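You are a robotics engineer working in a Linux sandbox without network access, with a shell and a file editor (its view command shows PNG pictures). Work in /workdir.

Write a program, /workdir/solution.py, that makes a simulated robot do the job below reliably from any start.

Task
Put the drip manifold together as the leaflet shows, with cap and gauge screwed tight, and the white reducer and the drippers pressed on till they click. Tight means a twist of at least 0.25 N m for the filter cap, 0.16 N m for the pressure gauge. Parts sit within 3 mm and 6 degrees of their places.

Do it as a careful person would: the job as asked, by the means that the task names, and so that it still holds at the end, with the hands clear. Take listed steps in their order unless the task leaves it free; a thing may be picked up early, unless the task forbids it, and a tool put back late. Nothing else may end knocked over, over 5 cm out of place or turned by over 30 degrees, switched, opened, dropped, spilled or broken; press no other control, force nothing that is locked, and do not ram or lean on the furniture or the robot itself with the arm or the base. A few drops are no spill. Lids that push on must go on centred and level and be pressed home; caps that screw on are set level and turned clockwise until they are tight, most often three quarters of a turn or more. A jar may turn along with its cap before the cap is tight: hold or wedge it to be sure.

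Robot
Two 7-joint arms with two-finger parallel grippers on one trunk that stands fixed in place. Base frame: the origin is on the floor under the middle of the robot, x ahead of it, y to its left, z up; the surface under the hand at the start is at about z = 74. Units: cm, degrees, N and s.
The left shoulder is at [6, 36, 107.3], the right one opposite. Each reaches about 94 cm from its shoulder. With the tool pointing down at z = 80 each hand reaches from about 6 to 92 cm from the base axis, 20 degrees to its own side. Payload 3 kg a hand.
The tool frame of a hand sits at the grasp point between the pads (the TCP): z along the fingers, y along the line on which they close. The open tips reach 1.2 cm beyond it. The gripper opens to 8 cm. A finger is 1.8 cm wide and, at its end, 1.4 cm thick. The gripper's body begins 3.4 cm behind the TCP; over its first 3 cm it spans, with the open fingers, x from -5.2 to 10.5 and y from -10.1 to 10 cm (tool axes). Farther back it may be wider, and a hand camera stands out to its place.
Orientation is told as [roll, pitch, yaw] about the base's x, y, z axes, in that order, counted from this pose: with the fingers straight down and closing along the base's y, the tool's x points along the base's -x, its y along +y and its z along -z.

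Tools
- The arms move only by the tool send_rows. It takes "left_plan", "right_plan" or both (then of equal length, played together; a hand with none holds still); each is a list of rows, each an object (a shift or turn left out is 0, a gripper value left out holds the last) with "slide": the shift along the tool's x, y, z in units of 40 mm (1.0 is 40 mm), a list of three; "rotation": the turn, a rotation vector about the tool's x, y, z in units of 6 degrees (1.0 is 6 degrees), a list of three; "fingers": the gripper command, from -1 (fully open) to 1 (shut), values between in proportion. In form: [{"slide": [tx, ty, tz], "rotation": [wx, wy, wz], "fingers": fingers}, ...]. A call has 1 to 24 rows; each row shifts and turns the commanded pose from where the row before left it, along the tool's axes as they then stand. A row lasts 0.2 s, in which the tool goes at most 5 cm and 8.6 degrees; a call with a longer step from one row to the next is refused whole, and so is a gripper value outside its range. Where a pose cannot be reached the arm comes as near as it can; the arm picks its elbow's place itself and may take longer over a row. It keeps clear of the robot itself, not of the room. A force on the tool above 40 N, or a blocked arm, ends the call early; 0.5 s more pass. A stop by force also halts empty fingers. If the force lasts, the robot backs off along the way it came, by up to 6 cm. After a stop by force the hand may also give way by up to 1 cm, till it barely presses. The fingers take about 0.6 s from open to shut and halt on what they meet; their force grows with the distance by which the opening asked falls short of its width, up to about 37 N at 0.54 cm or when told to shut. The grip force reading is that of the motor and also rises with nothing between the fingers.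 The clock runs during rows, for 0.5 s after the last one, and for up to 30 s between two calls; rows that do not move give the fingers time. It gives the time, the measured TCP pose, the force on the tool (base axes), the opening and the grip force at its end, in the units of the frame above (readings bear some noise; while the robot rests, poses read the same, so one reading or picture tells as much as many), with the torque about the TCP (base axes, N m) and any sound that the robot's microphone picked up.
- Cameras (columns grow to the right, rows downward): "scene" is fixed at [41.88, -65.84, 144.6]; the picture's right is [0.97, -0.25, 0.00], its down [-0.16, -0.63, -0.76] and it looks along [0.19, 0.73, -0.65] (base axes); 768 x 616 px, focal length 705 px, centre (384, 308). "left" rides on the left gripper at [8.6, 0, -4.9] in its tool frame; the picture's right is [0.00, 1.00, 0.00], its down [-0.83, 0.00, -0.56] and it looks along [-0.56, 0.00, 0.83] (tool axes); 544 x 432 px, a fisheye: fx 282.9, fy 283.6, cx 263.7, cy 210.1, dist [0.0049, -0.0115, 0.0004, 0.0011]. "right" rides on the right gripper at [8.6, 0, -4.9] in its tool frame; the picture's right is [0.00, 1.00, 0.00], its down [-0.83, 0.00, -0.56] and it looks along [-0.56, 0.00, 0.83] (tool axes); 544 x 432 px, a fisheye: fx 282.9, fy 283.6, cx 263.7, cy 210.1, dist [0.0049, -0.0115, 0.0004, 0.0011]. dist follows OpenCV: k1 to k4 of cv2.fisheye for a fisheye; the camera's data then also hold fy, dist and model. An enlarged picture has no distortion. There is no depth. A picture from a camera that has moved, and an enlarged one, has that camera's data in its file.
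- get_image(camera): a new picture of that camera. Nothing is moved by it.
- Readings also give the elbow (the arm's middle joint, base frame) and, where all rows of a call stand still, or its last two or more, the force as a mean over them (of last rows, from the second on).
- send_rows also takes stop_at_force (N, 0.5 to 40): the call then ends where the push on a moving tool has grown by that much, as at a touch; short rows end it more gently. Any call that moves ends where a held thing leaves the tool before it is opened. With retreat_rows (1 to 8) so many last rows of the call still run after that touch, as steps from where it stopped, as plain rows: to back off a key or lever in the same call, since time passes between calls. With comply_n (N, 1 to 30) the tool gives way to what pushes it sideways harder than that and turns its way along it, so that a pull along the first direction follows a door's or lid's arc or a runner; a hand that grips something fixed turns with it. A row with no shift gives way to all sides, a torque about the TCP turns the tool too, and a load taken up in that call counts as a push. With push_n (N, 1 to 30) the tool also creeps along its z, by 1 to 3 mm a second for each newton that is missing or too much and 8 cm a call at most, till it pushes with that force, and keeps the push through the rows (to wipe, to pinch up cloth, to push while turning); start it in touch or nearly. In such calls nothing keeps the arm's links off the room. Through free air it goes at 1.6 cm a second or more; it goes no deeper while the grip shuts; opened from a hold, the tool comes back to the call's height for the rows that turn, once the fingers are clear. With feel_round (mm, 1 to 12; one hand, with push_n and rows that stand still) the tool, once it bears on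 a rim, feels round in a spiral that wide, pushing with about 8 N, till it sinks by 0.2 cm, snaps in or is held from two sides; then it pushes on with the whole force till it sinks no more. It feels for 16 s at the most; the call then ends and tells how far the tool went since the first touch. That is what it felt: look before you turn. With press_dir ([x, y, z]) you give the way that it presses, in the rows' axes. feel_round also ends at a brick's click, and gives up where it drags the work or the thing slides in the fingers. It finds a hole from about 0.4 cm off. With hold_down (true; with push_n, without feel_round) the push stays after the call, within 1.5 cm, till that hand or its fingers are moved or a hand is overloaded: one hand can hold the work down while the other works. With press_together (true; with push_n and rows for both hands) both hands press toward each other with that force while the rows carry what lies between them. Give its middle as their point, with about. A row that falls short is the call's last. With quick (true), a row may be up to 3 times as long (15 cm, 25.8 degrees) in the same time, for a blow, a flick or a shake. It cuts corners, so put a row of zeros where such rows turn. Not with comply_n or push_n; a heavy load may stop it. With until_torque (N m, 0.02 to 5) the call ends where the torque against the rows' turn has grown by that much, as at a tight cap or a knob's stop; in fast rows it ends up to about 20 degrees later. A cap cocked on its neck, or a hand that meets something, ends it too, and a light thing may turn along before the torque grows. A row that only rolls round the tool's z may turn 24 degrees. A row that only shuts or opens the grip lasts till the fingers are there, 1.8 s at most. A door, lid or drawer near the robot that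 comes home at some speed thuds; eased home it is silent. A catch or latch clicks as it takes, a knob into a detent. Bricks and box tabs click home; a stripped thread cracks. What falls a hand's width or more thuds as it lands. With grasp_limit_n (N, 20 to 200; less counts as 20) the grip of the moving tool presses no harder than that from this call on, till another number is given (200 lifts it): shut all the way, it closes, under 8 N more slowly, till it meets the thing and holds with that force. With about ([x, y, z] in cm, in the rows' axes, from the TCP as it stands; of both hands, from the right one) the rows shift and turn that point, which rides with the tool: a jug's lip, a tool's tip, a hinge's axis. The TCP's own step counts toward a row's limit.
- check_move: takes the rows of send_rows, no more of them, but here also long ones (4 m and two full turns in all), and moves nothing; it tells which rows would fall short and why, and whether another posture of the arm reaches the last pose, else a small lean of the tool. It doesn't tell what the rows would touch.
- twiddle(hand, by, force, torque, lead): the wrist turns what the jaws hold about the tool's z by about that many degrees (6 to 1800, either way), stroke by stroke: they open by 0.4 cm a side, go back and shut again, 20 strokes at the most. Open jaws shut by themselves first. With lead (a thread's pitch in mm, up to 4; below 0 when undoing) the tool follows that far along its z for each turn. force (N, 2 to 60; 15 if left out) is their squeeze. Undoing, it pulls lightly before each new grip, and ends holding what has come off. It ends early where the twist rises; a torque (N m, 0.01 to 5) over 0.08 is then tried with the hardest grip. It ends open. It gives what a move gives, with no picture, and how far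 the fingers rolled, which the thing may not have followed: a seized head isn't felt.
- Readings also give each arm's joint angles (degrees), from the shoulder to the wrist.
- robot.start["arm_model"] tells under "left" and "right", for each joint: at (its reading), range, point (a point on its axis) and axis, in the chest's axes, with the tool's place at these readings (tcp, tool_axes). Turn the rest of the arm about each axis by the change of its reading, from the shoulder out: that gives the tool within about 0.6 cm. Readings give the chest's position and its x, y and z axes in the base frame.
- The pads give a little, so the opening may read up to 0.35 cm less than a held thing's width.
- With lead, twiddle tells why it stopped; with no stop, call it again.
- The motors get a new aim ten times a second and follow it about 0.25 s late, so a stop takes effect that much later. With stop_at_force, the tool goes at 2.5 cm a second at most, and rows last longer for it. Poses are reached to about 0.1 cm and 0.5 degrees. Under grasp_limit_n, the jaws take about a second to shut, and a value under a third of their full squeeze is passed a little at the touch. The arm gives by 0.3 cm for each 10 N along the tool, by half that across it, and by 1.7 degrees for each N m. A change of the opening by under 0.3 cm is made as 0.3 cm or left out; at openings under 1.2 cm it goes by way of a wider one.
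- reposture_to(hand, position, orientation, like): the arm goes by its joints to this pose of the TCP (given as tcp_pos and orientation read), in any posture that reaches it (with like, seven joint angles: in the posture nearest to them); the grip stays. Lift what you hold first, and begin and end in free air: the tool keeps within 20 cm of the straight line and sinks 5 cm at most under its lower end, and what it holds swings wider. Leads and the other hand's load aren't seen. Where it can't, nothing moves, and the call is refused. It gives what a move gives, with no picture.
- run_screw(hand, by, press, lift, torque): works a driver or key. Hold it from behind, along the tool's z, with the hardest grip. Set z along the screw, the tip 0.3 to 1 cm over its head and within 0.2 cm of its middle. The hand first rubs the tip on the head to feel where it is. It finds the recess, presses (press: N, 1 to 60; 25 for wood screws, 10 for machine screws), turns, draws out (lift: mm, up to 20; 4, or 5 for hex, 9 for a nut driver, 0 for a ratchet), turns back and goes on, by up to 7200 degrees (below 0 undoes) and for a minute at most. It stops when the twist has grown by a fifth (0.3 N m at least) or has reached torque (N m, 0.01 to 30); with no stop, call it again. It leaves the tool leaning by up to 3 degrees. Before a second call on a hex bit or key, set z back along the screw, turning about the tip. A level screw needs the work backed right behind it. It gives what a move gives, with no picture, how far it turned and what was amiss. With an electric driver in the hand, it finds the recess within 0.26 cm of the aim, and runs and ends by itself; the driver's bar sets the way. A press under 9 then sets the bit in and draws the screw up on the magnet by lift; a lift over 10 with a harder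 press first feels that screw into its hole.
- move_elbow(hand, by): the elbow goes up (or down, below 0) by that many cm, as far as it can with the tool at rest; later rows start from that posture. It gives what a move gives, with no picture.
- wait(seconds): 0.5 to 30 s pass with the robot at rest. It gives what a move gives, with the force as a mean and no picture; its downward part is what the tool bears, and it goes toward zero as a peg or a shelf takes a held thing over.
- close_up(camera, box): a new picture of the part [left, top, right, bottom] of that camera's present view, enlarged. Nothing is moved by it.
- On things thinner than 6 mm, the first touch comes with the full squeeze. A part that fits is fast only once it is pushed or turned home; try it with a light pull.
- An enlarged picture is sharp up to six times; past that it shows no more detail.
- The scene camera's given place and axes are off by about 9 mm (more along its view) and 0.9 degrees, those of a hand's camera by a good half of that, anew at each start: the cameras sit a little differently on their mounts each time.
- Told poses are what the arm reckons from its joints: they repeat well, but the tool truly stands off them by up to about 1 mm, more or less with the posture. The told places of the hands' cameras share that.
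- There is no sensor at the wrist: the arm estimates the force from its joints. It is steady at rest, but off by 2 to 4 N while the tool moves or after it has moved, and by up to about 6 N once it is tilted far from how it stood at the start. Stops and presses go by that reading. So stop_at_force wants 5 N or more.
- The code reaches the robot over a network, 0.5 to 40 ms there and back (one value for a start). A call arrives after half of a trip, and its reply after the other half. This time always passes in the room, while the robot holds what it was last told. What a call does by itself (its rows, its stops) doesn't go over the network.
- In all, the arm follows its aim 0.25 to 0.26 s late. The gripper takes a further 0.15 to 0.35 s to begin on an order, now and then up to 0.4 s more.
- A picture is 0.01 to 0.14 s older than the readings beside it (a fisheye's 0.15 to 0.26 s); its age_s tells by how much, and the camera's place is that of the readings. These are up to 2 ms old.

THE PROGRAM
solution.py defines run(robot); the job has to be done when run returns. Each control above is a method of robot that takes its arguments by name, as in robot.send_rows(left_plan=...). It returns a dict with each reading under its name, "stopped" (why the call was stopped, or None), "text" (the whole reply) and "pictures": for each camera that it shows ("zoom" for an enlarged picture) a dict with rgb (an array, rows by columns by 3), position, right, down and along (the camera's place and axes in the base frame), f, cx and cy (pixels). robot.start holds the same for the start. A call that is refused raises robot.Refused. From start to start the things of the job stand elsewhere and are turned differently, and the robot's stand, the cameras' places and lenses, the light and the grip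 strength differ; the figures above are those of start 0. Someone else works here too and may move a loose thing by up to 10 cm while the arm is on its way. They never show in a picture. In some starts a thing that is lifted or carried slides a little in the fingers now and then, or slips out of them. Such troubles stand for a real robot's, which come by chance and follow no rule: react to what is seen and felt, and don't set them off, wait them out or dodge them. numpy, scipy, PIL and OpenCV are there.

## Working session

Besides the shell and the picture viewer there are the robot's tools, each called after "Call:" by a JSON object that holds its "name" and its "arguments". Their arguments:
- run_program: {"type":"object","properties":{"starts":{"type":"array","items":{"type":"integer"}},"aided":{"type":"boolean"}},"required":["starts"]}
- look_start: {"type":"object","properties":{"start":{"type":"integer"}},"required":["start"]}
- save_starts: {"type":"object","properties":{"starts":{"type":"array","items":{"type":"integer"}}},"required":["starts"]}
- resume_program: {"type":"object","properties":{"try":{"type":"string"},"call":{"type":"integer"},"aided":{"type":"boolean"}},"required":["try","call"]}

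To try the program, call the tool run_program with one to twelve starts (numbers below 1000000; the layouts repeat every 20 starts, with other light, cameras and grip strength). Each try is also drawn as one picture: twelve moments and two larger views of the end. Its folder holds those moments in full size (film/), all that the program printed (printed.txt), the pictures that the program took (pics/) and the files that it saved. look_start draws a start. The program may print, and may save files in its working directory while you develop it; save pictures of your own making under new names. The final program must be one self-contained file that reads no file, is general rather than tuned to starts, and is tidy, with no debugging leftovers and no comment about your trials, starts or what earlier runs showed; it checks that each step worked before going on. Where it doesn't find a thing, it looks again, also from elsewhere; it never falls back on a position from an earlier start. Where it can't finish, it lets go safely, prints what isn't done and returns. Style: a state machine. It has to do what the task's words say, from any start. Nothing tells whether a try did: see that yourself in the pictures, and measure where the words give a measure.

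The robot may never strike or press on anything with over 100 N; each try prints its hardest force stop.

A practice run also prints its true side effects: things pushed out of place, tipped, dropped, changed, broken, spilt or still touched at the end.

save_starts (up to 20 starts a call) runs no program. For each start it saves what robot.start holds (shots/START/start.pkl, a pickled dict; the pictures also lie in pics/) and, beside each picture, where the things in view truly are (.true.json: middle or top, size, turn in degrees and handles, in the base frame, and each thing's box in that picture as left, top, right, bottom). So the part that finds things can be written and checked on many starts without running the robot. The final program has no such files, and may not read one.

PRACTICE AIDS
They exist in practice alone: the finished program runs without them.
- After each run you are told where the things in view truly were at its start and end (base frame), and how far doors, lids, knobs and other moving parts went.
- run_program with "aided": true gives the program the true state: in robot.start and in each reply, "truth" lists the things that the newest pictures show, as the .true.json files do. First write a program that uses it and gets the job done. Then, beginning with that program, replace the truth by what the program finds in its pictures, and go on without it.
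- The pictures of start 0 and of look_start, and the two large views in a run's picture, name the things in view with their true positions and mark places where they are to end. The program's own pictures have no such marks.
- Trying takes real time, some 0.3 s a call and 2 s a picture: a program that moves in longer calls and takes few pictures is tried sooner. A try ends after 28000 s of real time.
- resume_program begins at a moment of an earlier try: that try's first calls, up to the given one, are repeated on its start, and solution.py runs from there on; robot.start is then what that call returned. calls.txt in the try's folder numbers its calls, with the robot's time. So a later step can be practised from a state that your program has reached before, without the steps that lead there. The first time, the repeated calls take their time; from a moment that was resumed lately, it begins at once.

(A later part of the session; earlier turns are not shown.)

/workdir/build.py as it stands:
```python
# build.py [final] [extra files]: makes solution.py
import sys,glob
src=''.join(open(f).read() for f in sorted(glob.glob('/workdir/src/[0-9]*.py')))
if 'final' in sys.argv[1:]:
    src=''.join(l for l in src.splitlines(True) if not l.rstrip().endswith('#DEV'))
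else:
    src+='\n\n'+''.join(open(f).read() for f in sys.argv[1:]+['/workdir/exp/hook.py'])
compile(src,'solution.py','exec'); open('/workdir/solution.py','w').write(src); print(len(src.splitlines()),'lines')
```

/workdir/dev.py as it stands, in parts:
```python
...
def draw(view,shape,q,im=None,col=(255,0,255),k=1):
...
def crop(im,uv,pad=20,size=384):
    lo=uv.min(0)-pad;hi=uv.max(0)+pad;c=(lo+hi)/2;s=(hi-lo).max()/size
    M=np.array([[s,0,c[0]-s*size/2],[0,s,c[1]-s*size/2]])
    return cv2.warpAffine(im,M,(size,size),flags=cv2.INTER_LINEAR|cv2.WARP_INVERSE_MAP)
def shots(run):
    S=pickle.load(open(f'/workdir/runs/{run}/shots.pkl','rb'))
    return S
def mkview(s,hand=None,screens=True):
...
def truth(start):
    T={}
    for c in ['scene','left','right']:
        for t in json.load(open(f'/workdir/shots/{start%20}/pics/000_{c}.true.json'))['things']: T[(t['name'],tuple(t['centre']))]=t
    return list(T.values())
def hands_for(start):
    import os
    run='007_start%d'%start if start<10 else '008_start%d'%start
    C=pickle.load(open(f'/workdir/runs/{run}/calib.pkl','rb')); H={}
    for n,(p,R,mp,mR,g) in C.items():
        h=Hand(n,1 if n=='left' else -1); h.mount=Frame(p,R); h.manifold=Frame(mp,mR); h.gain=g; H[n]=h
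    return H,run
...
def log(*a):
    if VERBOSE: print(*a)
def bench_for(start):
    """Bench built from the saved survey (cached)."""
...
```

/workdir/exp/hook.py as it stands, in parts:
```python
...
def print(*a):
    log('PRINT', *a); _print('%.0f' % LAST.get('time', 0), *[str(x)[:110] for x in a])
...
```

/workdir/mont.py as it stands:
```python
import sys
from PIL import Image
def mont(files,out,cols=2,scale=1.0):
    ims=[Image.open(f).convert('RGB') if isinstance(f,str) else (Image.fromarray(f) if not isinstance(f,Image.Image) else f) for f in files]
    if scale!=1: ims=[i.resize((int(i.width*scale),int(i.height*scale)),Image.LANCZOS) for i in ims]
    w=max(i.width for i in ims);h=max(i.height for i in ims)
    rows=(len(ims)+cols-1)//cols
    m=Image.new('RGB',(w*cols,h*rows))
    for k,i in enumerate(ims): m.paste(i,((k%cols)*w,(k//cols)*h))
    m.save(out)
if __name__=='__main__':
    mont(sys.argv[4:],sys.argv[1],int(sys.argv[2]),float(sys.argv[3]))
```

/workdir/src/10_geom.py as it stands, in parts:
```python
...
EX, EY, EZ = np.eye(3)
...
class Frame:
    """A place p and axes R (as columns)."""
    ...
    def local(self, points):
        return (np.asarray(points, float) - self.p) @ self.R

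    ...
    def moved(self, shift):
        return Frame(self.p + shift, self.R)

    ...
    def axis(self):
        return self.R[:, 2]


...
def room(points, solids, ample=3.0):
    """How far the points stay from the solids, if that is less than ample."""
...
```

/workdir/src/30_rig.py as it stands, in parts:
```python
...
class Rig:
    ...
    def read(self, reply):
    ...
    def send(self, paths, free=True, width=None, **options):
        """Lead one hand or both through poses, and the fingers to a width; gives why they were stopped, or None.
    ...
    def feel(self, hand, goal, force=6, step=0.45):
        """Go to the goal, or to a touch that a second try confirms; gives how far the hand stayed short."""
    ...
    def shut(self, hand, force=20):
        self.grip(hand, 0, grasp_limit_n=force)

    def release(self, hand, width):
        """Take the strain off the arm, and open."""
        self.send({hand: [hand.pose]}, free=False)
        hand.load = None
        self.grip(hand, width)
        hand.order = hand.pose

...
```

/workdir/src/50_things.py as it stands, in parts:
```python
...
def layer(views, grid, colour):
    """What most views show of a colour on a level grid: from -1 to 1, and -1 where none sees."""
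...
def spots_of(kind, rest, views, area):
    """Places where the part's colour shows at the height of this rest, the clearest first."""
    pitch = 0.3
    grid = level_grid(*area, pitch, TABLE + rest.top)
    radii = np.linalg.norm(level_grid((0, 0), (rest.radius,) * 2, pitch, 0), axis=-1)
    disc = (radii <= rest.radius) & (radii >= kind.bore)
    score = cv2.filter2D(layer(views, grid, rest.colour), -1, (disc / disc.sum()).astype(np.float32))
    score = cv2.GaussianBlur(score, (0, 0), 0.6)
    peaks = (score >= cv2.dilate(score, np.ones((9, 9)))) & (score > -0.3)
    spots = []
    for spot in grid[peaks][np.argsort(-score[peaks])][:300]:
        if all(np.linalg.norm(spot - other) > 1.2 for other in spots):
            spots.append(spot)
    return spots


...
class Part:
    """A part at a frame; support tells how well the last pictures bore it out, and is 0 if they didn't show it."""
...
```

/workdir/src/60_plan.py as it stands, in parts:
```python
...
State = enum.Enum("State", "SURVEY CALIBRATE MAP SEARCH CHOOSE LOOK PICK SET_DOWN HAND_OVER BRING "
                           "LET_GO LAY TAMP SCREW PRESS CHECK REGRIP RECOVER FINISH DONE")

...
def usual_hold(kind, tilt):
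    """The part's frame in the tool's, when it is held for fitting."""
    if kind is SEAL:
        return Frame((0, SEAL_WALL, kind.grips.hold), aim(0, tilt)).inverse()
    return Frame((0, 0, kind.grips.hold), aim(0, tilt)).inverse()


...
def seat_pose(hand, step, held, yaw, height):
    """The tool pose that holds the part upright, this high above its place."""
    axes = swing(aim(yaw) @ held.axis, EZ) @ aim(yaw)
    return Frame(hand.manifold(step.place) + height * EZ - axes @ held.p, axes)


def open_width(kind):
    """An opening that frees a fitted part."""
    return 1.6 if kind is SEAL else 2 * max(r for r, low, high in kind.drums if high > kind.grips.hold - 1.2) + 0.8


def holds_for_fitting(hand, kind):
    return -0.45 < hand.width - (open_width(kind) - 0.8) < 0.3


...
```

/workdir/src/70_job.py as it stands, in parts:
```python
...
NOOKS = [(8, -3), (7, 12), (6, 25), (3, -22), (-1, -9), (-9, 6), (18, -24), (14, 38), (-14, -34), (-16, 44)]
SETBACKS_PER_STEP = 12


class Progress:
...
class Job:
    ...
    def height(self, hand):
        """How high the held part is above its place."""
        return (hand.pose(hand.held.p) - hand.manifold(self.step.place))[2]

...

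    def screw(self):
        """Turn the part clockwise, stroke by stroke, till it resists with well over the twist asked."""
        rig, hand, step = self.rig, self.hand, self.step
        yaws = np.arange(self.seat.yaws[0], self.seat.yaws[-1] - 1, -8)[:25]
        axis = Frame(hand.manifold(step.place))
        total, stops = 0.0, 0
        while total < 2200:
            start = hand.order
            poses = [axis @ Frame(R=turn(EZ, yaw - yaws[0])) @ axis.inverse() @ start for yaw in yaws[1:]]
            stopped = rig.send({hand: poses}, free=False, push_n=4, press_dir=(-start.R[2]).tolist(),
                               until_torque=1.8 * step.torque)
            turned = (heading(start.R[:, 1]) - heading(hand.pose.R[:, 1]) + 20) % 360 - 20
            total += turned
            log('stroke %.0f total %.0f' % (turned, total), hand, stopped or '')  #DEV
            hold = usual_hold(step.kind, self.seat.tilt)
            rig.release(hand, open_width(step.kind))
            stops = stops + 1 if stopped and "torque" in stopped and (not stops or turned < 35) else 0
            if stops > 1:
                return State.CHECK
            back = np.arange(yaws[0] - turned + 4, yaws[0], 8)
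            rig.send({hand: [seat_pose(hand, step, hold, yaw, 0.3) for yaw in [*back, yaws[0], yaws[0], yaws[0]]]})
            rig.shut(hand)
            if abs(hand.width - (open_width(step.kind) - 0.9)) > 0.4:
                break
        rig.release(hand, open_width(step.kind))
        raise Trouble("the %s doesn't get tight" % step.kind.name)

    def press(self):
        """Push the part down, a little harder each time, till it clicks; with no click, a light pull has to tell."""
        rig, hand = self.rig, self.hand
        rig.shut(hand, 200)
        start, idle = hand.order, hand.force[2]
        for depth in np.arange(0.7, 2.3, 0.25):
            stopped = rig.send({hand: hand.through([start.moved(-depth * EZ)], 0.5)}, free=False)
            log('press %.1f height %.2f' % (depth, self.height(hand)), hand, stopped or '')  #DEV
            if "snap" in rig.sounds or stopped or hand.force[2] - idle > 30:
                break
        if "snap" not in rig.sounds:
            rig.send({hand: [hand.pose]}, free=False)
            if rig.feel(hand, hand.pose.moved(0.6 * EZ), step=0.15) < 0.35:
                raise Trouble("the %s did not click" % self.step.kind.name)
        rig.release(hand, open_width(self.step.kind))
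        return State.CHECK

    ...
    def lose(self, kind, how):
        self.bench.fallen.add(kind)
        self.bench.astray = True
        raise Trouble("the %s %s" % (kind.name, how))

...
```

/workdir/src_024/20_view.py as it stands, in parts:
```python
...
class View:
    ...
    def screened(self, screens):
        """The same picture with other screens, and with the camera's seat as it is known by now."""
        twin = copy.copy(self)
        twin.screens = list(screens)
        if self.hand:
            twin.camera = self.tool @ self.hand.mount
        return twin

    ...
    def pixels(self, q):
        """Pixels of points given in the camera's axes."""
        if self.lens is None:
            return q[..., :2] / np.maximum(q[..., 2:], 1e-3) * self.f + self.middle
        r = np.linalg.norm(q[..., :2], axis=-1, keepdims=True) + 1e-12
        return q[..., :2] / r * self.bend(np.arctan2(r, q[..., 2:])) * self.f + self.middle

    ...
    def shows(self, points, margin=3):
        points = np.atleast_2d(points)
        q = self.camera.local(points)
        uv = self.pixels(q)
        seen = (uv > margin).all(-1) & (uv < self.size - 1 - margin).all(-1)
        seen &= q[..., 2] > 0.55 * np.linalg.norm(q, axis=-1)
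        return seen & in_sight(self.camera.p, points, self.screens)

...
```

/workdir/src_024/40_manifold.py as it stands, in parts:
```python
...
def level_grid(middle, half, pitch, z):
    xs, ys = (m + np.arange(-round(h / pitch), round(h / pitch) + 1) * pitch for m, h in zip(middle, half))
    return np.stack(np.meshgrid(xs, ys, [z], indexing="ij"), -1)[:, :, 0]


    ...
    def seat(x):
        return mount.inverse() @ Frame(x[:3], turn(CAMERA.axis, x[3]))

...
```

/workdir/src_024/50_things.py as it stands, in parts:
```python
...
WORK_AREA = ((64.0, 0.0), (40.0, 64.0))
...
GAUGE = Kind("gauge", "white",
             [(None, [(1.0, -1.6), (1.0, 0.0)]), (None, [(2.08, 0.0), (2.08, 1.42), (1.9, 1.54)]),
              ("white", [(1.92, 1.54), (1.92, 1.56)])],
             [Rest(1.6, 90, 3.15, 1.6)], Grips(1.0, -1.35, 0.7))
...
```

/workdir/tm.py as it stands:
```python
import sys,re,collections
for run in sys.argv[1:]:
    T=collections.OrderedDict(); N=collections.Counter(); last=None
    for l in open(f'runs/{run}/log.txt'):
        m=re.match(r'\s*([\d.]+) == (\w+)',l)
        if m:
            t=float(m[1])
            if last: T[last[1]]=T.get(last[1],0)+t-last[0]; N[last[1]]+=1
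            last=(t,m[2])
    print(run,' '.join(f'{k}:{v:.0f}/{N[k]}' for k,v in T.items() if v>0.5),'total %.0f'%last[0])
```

```bash
cd /workdir && python3 tm.py 024_start6; cut -c1-230 runs/024_start6/log.txt | sed 's/ J\[.*\]//' | grep -v '\[pic' | awk '/== BRING cap/{p=1} /== CHOOSE reducer/{p=0} p' | grep -E 'stroke|grip|bears|==|check|feel' | head -90; ls exp runs
```

```text
024_start6 SURVEY:37/3 CALIBRATE:34/1 LOOK:179/18 PICK:212/16 BRING:106/12 LET_GO:2/1 CHECK:39/11 SET_DOWN:45/4 LAY:3/1 SCREW:218/2 RECOVER:32/3 HAND_OVER:221/8 PRESS:49/7 total 1177
 171.5 == BRING cap
 181.5 feel L [74.03 12.18 84.11] y76 t1 F[-2.  -0.9  1.3] M[ 0.01 -0.21  0.18] w4.91 short 0.45 stopped in row 12 (left hand): the force on the tool changed by as muc
 182.5 feel L [74.03 12.18 84.11] y75 t1 F[-2.  -0.7  1.3] M[-0.02 -0.2   0.18] w4.91 short 0.45 stopped in row 2 (left hand): the force on the tool changed by as much
 182.5 bears at 0.65
 182.5 == SCREW cap
 187.8 stroke 192 total 192 L [74.02 12.09 83.99] y-116 t2 F[-6.1 -0.3  3.2] M[-0.05  0.06  0.  ] w4.91 
 190.6 grip 5.8 L [74.01 12.09 83.98] y-117 t2 F[-0.4  0.   2.3] M[-0.02  0.08 -0.03] w5.81
 198.4 grip 0.0 L [74.05 12.2  83.59] y76 t-0 F[-7.   0.4  2.6] M[ 0.23 -0.17 -0.05] w4.96
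 203.8 stroke 192 total 384 L [73.98 12.06 83.44] y-116 t-0 F[ 3.  -1.4  3.1] M[ 0.17 -0.18  0.08] w4.96 
 206.5 grip 5.8 L [73.99 12.06 83.45] y-116 t-0 F[-0.6 -1.2  0.5] M[ 0.1  -0.05  0.08] w5.76
 214.3 grip 0.0 L [74.02 12.14 83.28] y76 t-0 F[ 1.  -2.4 -0.1] M[-0.01 -0.16  0.  ] w4.81
 220.1 stroke 192 total 576 L [74.03 12.14 83.12] y-116 t0 F[-6.1  2.1  2.5] M[-0.17  0.18  0.08] w4.81 
 221.8 grip 5.8 L [74.05 12.03 83.02] y-116 t0 F[-2.1 -1.5  2. ] M[ 0.09 -0.17 -0.04] w5.81
 229.6 grip 0.0 L [74.01 12.18 83.72] y75 t-0 F[-1.7  0.   0.3] M[-0.14 -0.19  0.01] w4.96
 234.9 stroke 192 total 768 L [74.   12.11 83.56] y-117 t-0 F[-4.8 -3.8  4.7] M[ 0.17 -0.01  0.05] w4.96 
 237.5 grip 5.8 L [73.99 12.12 83.56] y-117 t-0 F[-0.1 -1.9  0.7] M[0.24 0.08 0.07] w5.76
 245.4 grip 0.0 L [74.05 12.21 83.48] y76 t0 F[-1.5  0.   1.4] M[-0.04 -0.21  0.08] w4.90
 250.7 stroke 192 total 960 L [74.01 12.09 83.32] y-116 t0 F[ 1.  -0.3  4. ] M[0.21 0.23 0.22] w4.90 
 253.3 grip 5.8 L [74.01 12.09 83.32] y-116 t0 F[ 1.2 -0.8  1.2] M[0.17 0.09 0.23] w5.79
 261.1 grip 0.0 L [74.01 12.1  83.47] y76 t-0 F[-0.3  0.4 -0.5] M[-0.26 -0.38 -0.08] w4.92
 266.3 stroke 124 total 1084 L [74.02 12.11 83.36] y-48 t-0 F[-1.4 -1.8  2.1] M[ 0.17 -0.17 -0.08] w4.83 stopped in row 17 (left hand): the torque grew by the amount asked; the commanded pose is now 
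 267.9 grip 5.8 L [74.01 12.24 83.35] y-48 t-0 F[ 0.1 -2.1  1.6] M[ 0.18 -0.01  0.  ] w5.82
 273.6 grip 0.0 L [73.99 12.07 83.8 ] y76 t-0 F[-4.1 -0.1  0.1] M[-0.05 -0.35  0.  ] w4.88
 274.7 stroke 10 total 1095 L [73.95 12.   83.77] y65 t-0 F[ 0.   0.4 -1.3] M[ 0.1   0.01 -0.04] w4.83 stopped in row 3 (left hand): the torque grew by the amount asked; the commanded pose is now the
 276.6 grip 5.8 L [73.96 11.96 83.8 ] y66 t-0 F[0.2 0.  0.7] M[-0.09 -0.08  0.05] w5.83
 276.6 == CHECK cap
 279.9 grip 8.0 L [73.96 12.01 87.79] y66 t-0 F[-1.  -0.6  0.6] M[-0.09  0.05 -0.03] w8.00
 279.9 check 0.99 [-0.02  0.06  0.08] lean 0.0
 279.9 == CHOOSE gauge
 279.9 == LOOK gauge
 296.5 == RECOVER gauge
 302.6 == SURVEY gauge
 315.1 == MAP gauge
 315.1 == CHOOSE gauge
 315.1 == LOOK gauge
 335.3 == PICK gauge
 337.3 grip 6.2 L [51.   44.08 87.31] y73 t-0 F[-0.3 -1.3  0.5] M[ 0.07 -0.1   0.05] w6.20
 344.8 feel L [51.81 46.74 76.54] y-0 t-0 F[-0.8  0.1  2.5] M[-0.03  0.02  0.07] w6.20 short 0.06 
 346.6 grip 0.0 L [51.81 46.74 76.53] y-0 t-0 F[-0.8  0.3  2.6] M[-0.03  0.03  0.08] w4.14
 348.7 == BRING gauge
 358.7 feel L [74.08  5.92 82.39] y-39 t1 F[ 0.7 -2.2  2. ] M[0.25 0.24 0.21] w4.12 short 0.20 stopped in row 7 (left hand): the force on the tool changed by as much
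 359.7 feel L [74.08  5.92 82.39] y-39 t1 F[ 0.1 -2.5  2.1] M[0.33 0.09 0.22] w4.12 short 0.20 stopped in row 2 (left hand): the force on the tool changed by as much
 359.7 bears at 0.34
 359.7 == SCREW gauge
 362.7 stroke 96 total 96 L [73.99  5.91 82.34] y-135 t1 F[-3.7  0.   3.4] M[-0.03 -0.11  0.11] w4.12 
 365.4 grip 5.0 L [73.98  5.91 82.33] y-135 t1 F[-1.  -1.7 -0.1] M[-0.01 -0.12  0.12] w4.92
 370.1 grip 0.0 L [74.06  5.93 82.29] y-38 t0 F[-3.4 -1.8 -0.4] M[ 0.15  0.03 -0.05] w4.16
 373.8 stroke 96 total 192 L [74.01  5.92 82.25] y-134 t0 F[-6.4 -1.9  5.2] M[ 0.28 -0.04  0.16] w4.16 
 376.1 grip 5.0 L [74.01  5.94 82.25] y-134 t0 F[-0.6 -2.3  0.5] M[ 0.28 -0.05  0.12] w4.96
 381.2 grip 0.0 L [74.09  5.89 82.24] y-39 t-0 F[-1.5  0.9  0.1] M[-0.15 -0.16  0.  ] w4.15
 384.2 stroke 96 total 288 L [73.97  5.88 82.18] y-135 t0 F[-3.6  1.   5.3] M[0.03 0.   0.06] w4.15 
 386.8 grip 5.0 L [73.97  5.88 82.18] y-135 t0 F[-1.2  0.2  1.6] M[ 0.01 -0.05  0.06] w4.95
 391.5 grip 0.0 L [74.07  5.94 82.21] y-39 t-1 F[-0.2 -1.2  0.7] M[-0.01  0.08 -0.03] w4.12
 394.8 stroke 96 total 384 L [74.01  5.91 82.14] y-135 t-0 F[ 0.9 -0.4  3.3] M[0.07 0.15 0.05] w4.12 
 397.0 grip 5.0 L [73.99  5.9  82.02] y-135 t-0 F[-0.8 -1.5 -1.4] M[ 0.05 -0.15  0.02] w4.93
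 401.9 grip 0.0 L [73.99  5.97 82.4 ] y-39 t-0 F[-2.8 -0.1  1.3] M[0.06 0.13 0.  ] w4.14
 405.2 stroke 96 total 480 L [74.05  5.98 82.34] y-135 t-1 F[-5.5 -0.3  3.9] M[0.1  0.07 0.  ] w4.14 
 407.5 grip 5.0 L [74.05  5.98 82.34] y-135 t-1 F[-1.6 -0.4  0. ] M[-0.06 -0.09  0.01] w4.94
 412.2 grip 0.0 L [74.09  5.91 82.24] y-39 t-0 F[-4.6 -0.5  2. ] M[-0.07  0.16  0.09] w4.12
 415.2 stroke 96 total 576 L [74.01  5.9  82.2 ] y-135 t-0 F[-7.   0.7  3.9] M[0.1  0.04 0.07] w4.12 
 417.8 grip 5.0 L [74.    5.9  82.19] y-135 t-0 F[ 0.7 -1.6  1.6] M[0.17 0.12 0.05] w4.93
 422.6 grip 0.0 L [74.06  5.93 82.25] y-39 t-0 F[-4.2 -0.2  1.6] M[ 0.   -0.02 -0.04] w4.12
 425.6 stroke 96 total 672 L [74.02  5.94 82.18] y-135 t0 F[-7.3  0.1  3.3] M[ 0.06 -0.16  0.08] w4.11 
 428.2 grip 5.0 L [74.02  5.94 82.17] y-135 t0 F[-0.8 -0.6  0.1] M[-0.02 -0.05  0.12] w4.91
 433.1 grip 0.0 L [74.05  5.94 82.26] y-39 t-0 F[-3.  -0.8  1.5] M[-0.02 -0.02  0.06] w4.14
 436.0 stroke 96 total 768 L [74.04  5.94 82.2 ] y-135 t-0 F[-4.3  0.2  5.2] M[-0.25  0.18  0.06] w4.14 
 438.3 grip 5.0 L [74.04  5.95 82.2 ] y-135 t-0 F[1.1 0.  1. ] M[-0.23  0.18  0.06] w4.94
 443.2 grip 0.0 L [74.07  5.92 82.24] y-39 t0 F[-0.5 -1.   0.4] M[0.05 0.05 0.02] w4.12
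 446.1 stroke 96 total 864 L [74.01  5.93 82.19] y-135 t-0 F[-4.8 -0.5  5.1] M[-0.1  -0.07  0.02] w4.12 
 448.8 grip 5.0 L [74.01  5.93 82.19] y-135 t-0 F[-0.3 -1.1 -0.1] M[-0.09 -0.06  0.02] w4.93
 453.6 grip 0.0 L [74.07  5.92 82.25] y-39 t0 F[1.  0.4 1.5] M[-0.11  0.08  0.01] w4.11
 457.4 stroke 96 total 960 L [74.02  5.93 82.19] y-134 t0 F[-3.4  0.2  4.2] M[-0.06  0.22 -0.05] w4.11 
 459.6 grip 5.0 L [73.99  6.03 81.99] y-134 t0 F[-1.6  0.   1.4] M[-0.15 -0.09 -0.07] w4.91
 464.5 grip 0.0 L [74.06  5.89 82.45] y-39 t-0 F[-1.1  0.   1. ] M[-0.09 -0.17  0.17] w4.14
 467.4 stroke 96 total 1055 L [74.01  5.92 82.37] y-135 t-0 F[-6.3 -0.5  3.9] M[ 0.1  -0.06  0.07] w4.12 
 469.7 grip 5.0 L [74.01  5.92 82.38] y-135 t-0 F[-1.  -1.6  1.5] M[ 0.13 -0.03  0.05] w4.93
 474.4 grip 0.0 L [74.11  5.88 82.24] y-39 t-0 F[ 0.4 -0.5  0.2] M[-0.1   0.13 -0.06] w4.12
 475.6 stroke 14 total 1069 L [74.09  5.86 82.23] y-53 t-0 F[ 0.2 -0.7  0.3] M[-0.1   0.02 -0.04] w4.12 stopped in row 3 (left hand): the torque grew by the amount asked; the commanded pose is now th
 477.4 grip 5.0 L [74.09  5.86 82.24] y-52 t-0 F[ 0.3 -0.9  0. ] M[-0.07  0.08  0.15] w4.91
 480.3 grip 0.0 L [74.08  5.89 82.41] y-39 t-0 F[ 1.9 -3.7  1.8] M[-0.04  0.2  -0.01] w4.12
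 481.4 stroke 10 total 1080 L [74.07  5.94 82.38] y-49 t-0 F[-2.3  1.2  0.4] M[ 0.04 -0.18 -0.09] w4.12 stopped in row 3 (left hand): the torque grew by the amount asked; the commanded pose is now th
 483.6 grip 5.0 L [74.06  5.94 82.38] y-49 t-0 F[-1.1 -0.5  0.1] M[ 0.08 -0.16  0.09] w4.93
 483.6 == CHECK gauge
 486.9 grip 8.0 L [74.06  5.97 86.35] y-49 t-0 F[-0.2  0.  -0.2] M[-0.12  0.   -0.12] w8.00
 486.9 check 0.85 [-0.06  0.05 -0.08] lean 3.1
exp:
e1.py
e2.py
e3.py
e4.py
e5.py
e6.py
e7.py
hook.py
r1.py
tools.py

runs:
002_start1
003_start3
004_start14
005_start14
006_start0
006_start19
006_start3
007_start0
007_start1
007_start2
007_start3
007_start4
007_start5
007_start6
007_start7
007_start8
007_start9
008_start10
008_start11
008_start12
008_start13
008_start14
008_start15
008_start16
008_start17
008_start18
008_start19
009_start10
010_start10
011_start10
012_start10
012_start16
012_start17
013_start10
013_start17
014_start17
015_start10
016_start10
016_start17
017_start10
017_start17
018_start10
018_start17
019_start10
019_start16
019_start17
020_start10
020_start16
020_start17
021_start11
022_start2
023_start2
024_start6
```

```bash
cd /workdir && python3 - <<'EOF'
import re
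s=open('src/70_job.py').read()
a=s.index('    def screw(self):'); b=s.index('    def press(self):')
new='''    def screw(self):
        """Turn the part clockwise, stroke by stroke, till it resists twice running with well over the twist asked."""
        rig, hand, step, progress = self.rig, self.hand, self.step, self.progress
        first, last = self.seat.yaws[0], self.seat.yaws[-1]
        stops = 0
        while stops < 2:
            if progress.turned > 2 * THREAD:
                rig.release(hand, open_width(step.kind))
                progress.setbacks += 3
                return State.UNSCREW
            if hand.yaw(hand.pose) < last + 20:
                self.grip_anew(first)
            before = hand.yaw(hand.pose)
            stopped = self.roll(last, self.height(hand) - 0.25, RUNNING * THREAD - progress.turned,
                                until_torque=1.8 * step.torque)
            turned = before - hand.yaw(hand.pose)
            progress.turned += turned
            log('stroke %.0f total %.0f' % (turned, progress.turned), hand, (stopped or '')[:70])  #DEV
            stops = stops + 1 if "torque" in (stopped or "") and (not stops or turned < 30) else 0
            progress.setbacks += 0.25 * (turned < 5 and not stops)
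            if progress.setbacks > SETBACKS_PER_STEP:
                break
        self.tightened()  #DEV
        rig.release(hand, open_width(step.kind))
        return State.CHECK if progress.turned > 270 else State.UNSCREW

    def tightened(self):  #DEV
        pass  #DEV

    def roll(self, goal, height, quick, **options):
        """Turn the hand about the axis of the part's place to this yaw; so many degrees of it may go quickly."""
        hand = self.hand
        yaws = [hand.yaw(hand.pose)]
        straight = np.allclose([*hand.held.p[:2], *hand.held.axis[:2]], 0)
        while abs(goal - yaws[-1]) > 0.1:
            left, done = abs(goal - yaws[-1]), abs(yaws[-1] - yaws[0])
            sweep = min(left, 20 if straight and 5 < done < quick and left > 24 else 7.5)
            yaws.append(yaws[-1] + math.copysign(sweep, goal - yaws[-1]))
        poses = [seat_pose(hand, self.step, hand.held, yaw, height) for yaw in yaws + yaws[-1:]]
        return self.rig.send({hand: poses}, free=not options, **options)

    def grip_anew(self, yaw):
        """Let go of the part on its thread, and take it again at this yaw."""
        hand, step = self.hand, self.step
        self.rig.release(hand, open_width(step.kind))
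        hand.held = usual_hold(step.kind, self.seat.tilt)
        self.roll(yaw, step.touch * max(0, 1 - self.progress.turned / THREAD), math.inf)
        self.rig.shut(hand)
        if not holds_for_fitting(hand, step.kind):
            self.rig.release(hand, open_width(step.kind))
            self.lose(step.kind, "is not on its thread")

    def unscrew(self):
        """Take off a part that has jammed or doesn't bite, so that it can be set on afresh."""
        hand, step, progress = self.hand, self.step, self.progress
        first, last = self.seat.yaws[0], self.seat.yaws[-1]
        progress.setbacks += 2
        progress.turned = min(progress.turned, THREAD)
        while progress.turned > -45:
            self.grip_anew(last)
            self.roll(first, self.height(hand) + 0.1, math.inf, until_torque=1.0)
            progress.turned -= first - last
        hand.load = Part(step.kind, hand.pose @ hand.held)
        if self.rig.feel(hand, hand.pose.moved(step.entry * EZ), force=8) > 0.3:
            self.rig.release(hand, open_width(step.kind))
            progress.turned = THREAD / 2
            return State.UNSCREW
        return State.BRING

'''
s=s[:a]+new+s[b:]
s=s.replace("SETBACKS_PER_STEP = 12\n","SETBACKS_PER_STEP = 12\nTHREAD, RUNNING = 1080.0, 0.85\n")
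open('src/70_job.py','w').write(s)
p=open('src/60_plan.py').read()
p=p.replace('"LET_GO LAY TAMP SCREW PRESS CHECK','"LET_GO LAY TAMP SCREW UNSCREW PRESS CHECK')
open('src/60_plan.py','w').write(p)
EOF
python3 build.py; cat t12.py; cat t13.py; cat t14.py; cat exp/tools.py
```

```text
2025 lines
from dev import *
import time
for s in map(int,sys.argv[1:]):
    t=time.time(); b,H=bench_for(s); T=truth(s); P=np.array([x['centre'] for x in T])
    print(s,len(b.loose),len(b.slabs),'err',np.round([np.linalg.norm(P-p.frame.p,axis=1).min() for p in b.loose],2),round(time.time()-t,1),flush=True)
from dev import *
import time
def desc(g):
    R=g.pose.R; yaw=heading(-(swing(g.pose.axis,-EZ)@R)[:,0]); tl=math.degrees(math.asin(R[2,0]))
    return '%s%s(c%.0f t%d w%.1f)'%(g.then.name[0],g.hand.name[0],g.cost,round(tl),g.width)
for s in map(int,sys.argv[1:]):
    t=time.time(); b,H=bench_for(s); line=[]
    for step in STEPS:
        txt=step.kind.name[:3]+':'
        if not b.of_kind(step.kind): line.append(txt+'MISSING'); continue
        for it in range(4):
            seats=plan_seats(H,step,b.solids())
            if not seats: txt+='NOSEAT'; break
            gs=[plan_grasp(H,p,seats,b.solids(p)) for p in b.of_kind(step.kind)]
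            if not all(gs): txt+='(one none)'
            gs=[g for g in gs if g]
            if not gs: txt+='NOGRASP'; b.loose.remove(b.of_kind(step.kind)[0]); break
            g=min(gs,key=lambda g:g.cost); txt+=desc(g); h=g.hand
            b.loose.remove(g.part)
            if g.then is State.SET_DOWN:
                h.load,h.held,h.width=g.part,g.pose.inverse()@g.part.frame,g.span; h.pose=h.order=g.pose.moved(HOVER*EZ)
                best=min(seats,key=lambda s:s.cost)
                givers=[H[x.hand is H[0]] for x in seats if x.cost<best.cost+4] if abs(g.part.frame.axis[2])<0.9 else [x.hand for x in seats if x.cost<best.cost+4]
                p=plan_set_down(h,g.pose.R,b.solids(),set(givers))
                if not p: txt+='NOSPOT'; break
                r=plan_route(h,p.moved(2.5*EZ),b.solids())
                if not r: txt+='NOROUTE'
                b.loose.append(Part(step.kind,p@h.held)); h.load=None; h.width=8; h.pose=h.order=h.park
                continue
            st=g.seat; txt+='>%s t%d c%.0f'%(st.hand.name[0],round(st.tilt),st.cost)+(' n%d'%len(st.yaws) if len(st.yaws)>1 else '')
            break
        b.fitted.append(Part(step.kind,Frame(b.manifold(step.place)))); line.append(txt)
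    print(s,' | '.join(line),round(time.time()-t),flush=True)
from dev import *
import time
def diagram(b,part,size=420,span=26,grasp=None):
    im=np.full((size,size,3),235,np.uint8); c=part.frame.p; k=size/span
    def uv(P): P=np.atleast_2d(P); return np.c_[size/2-(P[:,1]-c[1])*k,size/2-(P[:,0]-c[0])*k]
    def hull(s,col,fill=True):
        P=s.frame(lathe([(s.half[0],-s.half[2]),(s.half[0],s.half[2])]) if isinstance(s,Cylinder) else corners(-s.half,s.half))
        h=cv2.convexHull(np.round(uv(P)*8).astype(np.int32))
        if fill: cv2.fillConvexPoly(im,h,col,cv2.LINE_AA,3)
        cv2.polylines(im,[h],True,(0,0,0) if fill else col,1,cv2.LINE_AA,3)
    for s in sorted(b.solids(part),key=lambda s:s.high[2]): hull(s,[int(max(40,215-(s.high[2]-74)*16))]*3 if s.high[2]<90 else (255,255,255))
    for s in part.solids(): hull(s,(255,0,0))
    if grasp:
        for s in hand_solids(grasp.pose,grasp.width)[:-2]: hull(s,(0,0,255),False)
    return im
def gtext(g,solids):
    if not g: return 'None'
    R=g.pose.R; q=g.pose.local(g.part.frame.p)
    return '%s c%.1f y%.0f t%.0f l%.0f w%.1f span%.1f skew%.0f q%s slack%.1f tw%.0f room%.2f'%(g.hand.name[0],g.cost,tool_yaw(g.pose),math.degrees(math.asin(R[2,0])),math.degrees(math.asin(R[2,1])),g.width,g.span,math.degrees(math.asin(min(1,abs(g.part.frame.axis@R[:,1])))),q.round(1),g.hand.slack(g.pose),g.hand.twist(g.pose),hand_room(g.pose,g.width,solids))
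if __name__=='__main__':
  ims=[]
  for s in map(int,sys.argv[1:]):
    b,H=bench_for(s)
    for p in b.loose:
        if p.kind is SEAL: continue
        t=time.time(); g=plan_move(H,p,b.solids(p)); t=time.time()-t
        if not g or g.cost>3.9 or t>1:
            print(s,p.kind.name[:5],p.frame.p[:2].round(0),gtext(g,b.solids(p)),'%.0fs'%t,flush=True)
            im=diagram(b,p,grasp=g,size=300)
            cv2.putText(im,'%d %s c%s'%(s,p.kind.name[:5],g and round(g.cost,1)),(4,16),0,0.55,(200,0,200),2); ims.append(im)
  pickle.dump(ims,open('v/d%s.pkl'%sys.argv[1],'wb'))
def settle(rig, h, goal, tag='', n=3, tol=0.03):
    for i in range(n):
        err = goal.p - h.pose.p
        ang = np.degrees(np.linalg.norm(Rotation.from_matrix(h.pose.R.T @ goal.R).as_rotvec()))
        print('  settle', tag, i, np.round(err, 3), round(ang, 2))
        if np.linalg.norm(err) < tol and ang < 0.3: break
        rig.move(h, goal, rest=2)
def at(x, y, z, yaw=0, tilt=0): return Frame((x, y, z), aim(yaw, tilt))
def snap(rig, h, pts=None, scene=None):
    if pts is not None: rig.zoom(h, pts)
    else: rig.look(h)
def scene_zoom(rig, p, r=5):
    v = View(rig.robot.start['pictures']['scene']) if 'scene' in rig.robot.start.get('pictures', {}) else None
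    uv = v.project(np.array(p) + corners((-r, -r, -r), (r, r, r)))
    lo, hi = uv.min(0), uv.max(0)
    rig.view(None, rig.robot.close_up(camera='scene', box=[*map(float, np.maximum(lo, 0)), *map(float, np.minimum(hi, (767, 615)))])['pictures']['zoom'])
def side_look(rig, h, target, yaw, dist=22, tilt=35):
    pose = facing(np.array(target), yaw, tilt, dist)
    rig.move(h, pose, rest=2)
```

```bash
cd /workdir && export OMP_NUM_THREADS=1 && mkdir -p v/old && mv v/bench*.pkl v/old/ && (python3 t12.py 0 1 2 3 4 5 6 7 8 9 > v/f0.txt 2>&1 & python3 t12.py 10 11 12 13 14 15 16 17 18 19 > v/f1.txt 2>&1; wait); cat v/f0.txt v/f1.txt
```

```text
0 11 3 err [0.06 0.09 0.18 0.07 0.08 0.24 0.09 0.15 0.18 0.24 0.15] 10.4
1 11 3 err [0.09 0.09 0.09 0.03 0.03 0.09 0.07 0.17 0.08 0.02 0.07] 10.0
2 10 3 err [0.07 0.06 0.11 0.06 0.08 0.07 0.09 0.07 0.06 0.13] 10.1
3 11 3 err [0.09 0.14 0.06 0.1  0.1  0.15 0.04 0.06 0.12 0.15 0.12] 11.4
4 11 3 err [0.05 0.04 0.06 0.07 0.07 0.06 0.03 0.11 0.07 0.07 0.01] 10.1
5 11 3 err [0.04 0.06 0.06 0.09 0.12 0.05 0.08 0.05 0.06 0.06 0.13] 9.5
6 11 3 err [0.14 0.09 0.14 0.09 0.12 0.12 0.14 0.09 0.06 0.19 0.14] 10.9
7 11 3 err [0.15 0.1  0.04 0.1  0.07 0.05 0.11 0.07 0.16 0.05 0.07] 9.9
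8 11 3 err [0.1  0.2  0.09 0.16 0.09 0.04 0.04 0.05 0.04 0.1  0.08] 9.8
9 11 3 err [0.08 0.08 0.03 0.08 0.06 0.12 0.06 0.05 0.07 0.14 0.1 ] 9.5
10 11 3 err [0.1  0.03 0.12 0.04 0.07 0.06 0.08 0.05 0.12 0.04 0.09] 10.3
11 11 3 err [0.09 0.07 0.09 0.06 0.05 0.03 0.09 0.04 0.1  0.03 0.06] 10.3
12 11 3 err [0.06 0.07 0.04 0.04 0.07 0.07 0.09 0.06 0.09 0.12 0.04] 10.8
13 11 3 err [0.06 0.07 0.05 0.04 0.06 0.13 0.08 0.09 0.02 0.12 0.02] 10.2
14 11 3 err [0.04 0.06 0.03 0.06 0.05 0.08 0.13 0.09 0.06 0.06 0.07] 10.7
15 11 3 err [0.08 0.12 0.09 0.16 0.05 0.08 0.13 0.08 0.07 0.13 0.05] 8.9
16 11 3 err [0.16 0.04 0.12 0.09 0.09 0.1  0.03 0.1  0.03 0.08 0.03] 10.1
17 11 3 err [0.09 0.09 0.06 0.06 0.09 0.12 0.06 0.06 0.1  0.05 0.09] 11.1
18 11 3 err [0.05 0.04 0.13 0.08 0.04 0.07 0.01 0.06 0.12 0.07 0.03] 10.2
19 11 3 err [0.05 0.12 0.06 0.05 0.04 0.1  0.06 0.12 0.12 0.1  0.05] 9.6
```

```bash
cd /workdir && export OMP_NUM_THREADS=1 && cat > t20.py <<'EOF'
from dev import *
s=int(sys.argv[1])
b,H=bench_for(s); T=truth(s)
print([p.kind.name for p in b.loose])
g=[t for t in T if 'gauge' in t['name']][0]; print(g)
Hs,run=hands_for(s)
V=[mkview(x,Hs.get(x['cam'])) for x in shots(run)]; V=[v for v in V if v.lens is not None]
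fixed=b.fixed(); V=[v.screened(v.screens+fixed) for v in V]
F=Frame(g['centre']); ims=[]
for v in V:
    if v.shows(F(GAUGE.skin),0).any() or True:
        q=v.camera.local(F(GAUGE.shape.points))
        uv=v.pixels(q)
        if (uv>0).all() and (uv<v.size).all():
            im=draw(v,GAUGE.shape,q,k=4); ims.append(crop(im,uv*4,pad=80,size=300)); print(v.cam,v.shows(F(GAUGE.shape.points)).mean())
print([ (sp.round(1)) for sp in spots_of(GAUGE,GAUGE.rests[0],V,WORK_AREA) if room(sp,fixed)>0.25][:14])
cv2.imwrite('v/a.png',cv2.cvtColor(np.hstack(ims[:5]),cv2.COLOR_RGB2BGR))
EOF
python3 t20.py 2
```

```text
['cap', 'red dripper', 'green dripper', 'seal', 'red dripper', 'green dripper', 'yellow dripper', 'yellow dripper', 'reducer', 'filter']
{'name': 'pressure gauge', 'centre': [69.2, 28.9, 75.6], 'size': [4.2, 4.2, 3.2], 'yaw': 11.0, 'tilt': 0, 'foot_top_z': [74.0, 77.2], 'box': [528, 213, 545, 234]}
left 1.0
left 1.0
right 1.0
left 1.0
left 1.0
right 1.0
left 1.0
right 1.0
[array([ 24.1, -54. ,  77.2]), array([ 24.1, -52.8,  77.2]), array([ 24.1, -51.3,  77.2]), array([ 24.1, -49.8,  77.2]), array([ 24.1, -48.3,  77.2]), array([ 24.1, -46.8,  77.2]), array([ 24.1, -45.3,  77.2]), array([ 25.3, -50.7,  77.2]), array([ 25.3, -49.2,  77.2]), array([ 25.3, -47.7,  77.2]), array([ 25.3, -46.2,  77.2]), array([ 25.3, -44.7,  77.2]), array([69.1, 28.8, 77.2]), array([49. ,  3.9, 77.2])]
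```

```bash
cd /workdir && export OMP_NUM_THREADS=1 && python3 - <<'EOF'
s=open('src/50_things.py').read()
old=s[s.index("    radii = np.linalg.norm(level_grid((0, 0), (rest.radius,) * 2, pitch, 0), axis=-1)"):s.index("    peaks = (score")]
new='''    radii = np.linalg.norm(level_grid((0, 0), (rest.radius + 2.4,) * 2, pitch, 0), axis=-1)
    colour = layer(views, grid, rest.colour)
    inside, around = (cv2.filter2D(colour, -1, (mask / mask.sum()).astype(np.float32), borderType=cv2.BORDER_REPLICATE)
                      for mask in ((radii <= rest.radius) & (radii >= kind.bore), radii > rest.radius + 1.8))
    score = cv2.GaussianBlur(inside - np.maximum(around + 0.5, 0), (0, 0), 0.6)
'''
s=s.replace(old,new).replace("Places where the part's colour shows at the height of this rest, the clearest first.","Places where a patch of the part's colour shows at the height of this rest, the clearest first.")
open('src/50_things.py','w').write(s)
EOF
rm v/bench*.pkl; (python3 t12.py 0 1 2 3 4 5 6 7 8 9 > v/f0.txt 2>&1 & python3 t12.py 10 11 12 13 14 15 16 17 18 19 > v/f1.txt 2>&1; wait); cat v/f0.txt v/f1.txt
```

```text
0 11 3 err [0.06 0.09 0.18 0.07 0.08 0.24 0.09 0.15 0.18 0.24 0.15] 10.6
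1 11 3 err [0.09 0.09 0.09 0.03 0.03 0.09 0.07 0.17 0.08 0.02 0.07] 9.5
2 11 3 err [0.07 0.05 0.06 0.11 0.06 0.08 0.07 0.09 0.07 0.06 0.13] 9.5
3 11 3 err [0.09 0.14 0.06 0.1  0.1  0.15 0.04 0.06 0.12 0.15 0.12] 9.7
4 11 3 err [0.05 0.04 0.06 0.07 0.07 0.06 0.03 0.11 0.07 0.07 0.01] 9.5
5 11 3 err [0.04 0.06 0.06 0.09 0.12 0.05 0.08 0.05 0.06 0.06 0.13] 9.4
6 11 3 err [0.14 0.09 0.14 0.09 0.12 0.12 0.14 0.09 0.06 0.19 0.14] 10.0
7 11 3 err [0.15 0.1  0.04 0.1  0.07 0.05 0.11 0.07 0.16 0.05 0.07] 9.6
8 11 3 err [0.1  0.2  0.09 0.16 0.09 0.04 0.04 0.05 0.04 0.1  0.08] 9.4
9 11 3 err [0.08 0.08 0.03 0.08 0.06 0.12 0.06 0.05 0.07 0.14 0.1 ] 9.2
10 11 3 err [0.1  0.03 0.12 0.04 0.07 0.06 0.08 0.05 0.12 0.04 0.09] 10.6
11 11 3 err [0.09 0.07 0.09 0.06 0.05 0.03 0.09 0.04 0.1  0.03 0.06] 10.0
12 11 3 err [0.06 0.07 0.04 0.04 0.07 0.07 0.09 0.06 0.09 0.12 0.04] 9.9
13 11 3 err [0.06 0.07 0.05 0.04 0.06 0.13 0.08 0.09 0.02 0.12 0.02] 9.7
14 11 3 err [0.04 0.06 0.03 0.06 0.05 0.08 0.13 0.09 0.06 0.06 0.07] 9.9
15 11 3 err [0.08 0.12 0.09 0.16 0.05 0.08 0.13 0.08 0.07 0.13 0.05] 8.8
16 11 3 err [0.16 0.04 0.12 0.09 0.09 0.1  0.03 0.1  0.03 0.08 0.03] 9.3
17 11 3 err [0.09 0.09 0.06 0.06 0.09 0.12 0.06 0.06 0.1  0.05 0.09] 10.0
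18 11 3 err [0.05 0.04 0.13 0.08 0.04 0.07 0.01 0.06 0.12 0.07 0.03] 9.4
19 11 3 err [0.05 0.12 0.06 0.05 0.04 0.1  0.06 0.12 0.12 0.1  0.05] 9.5
```

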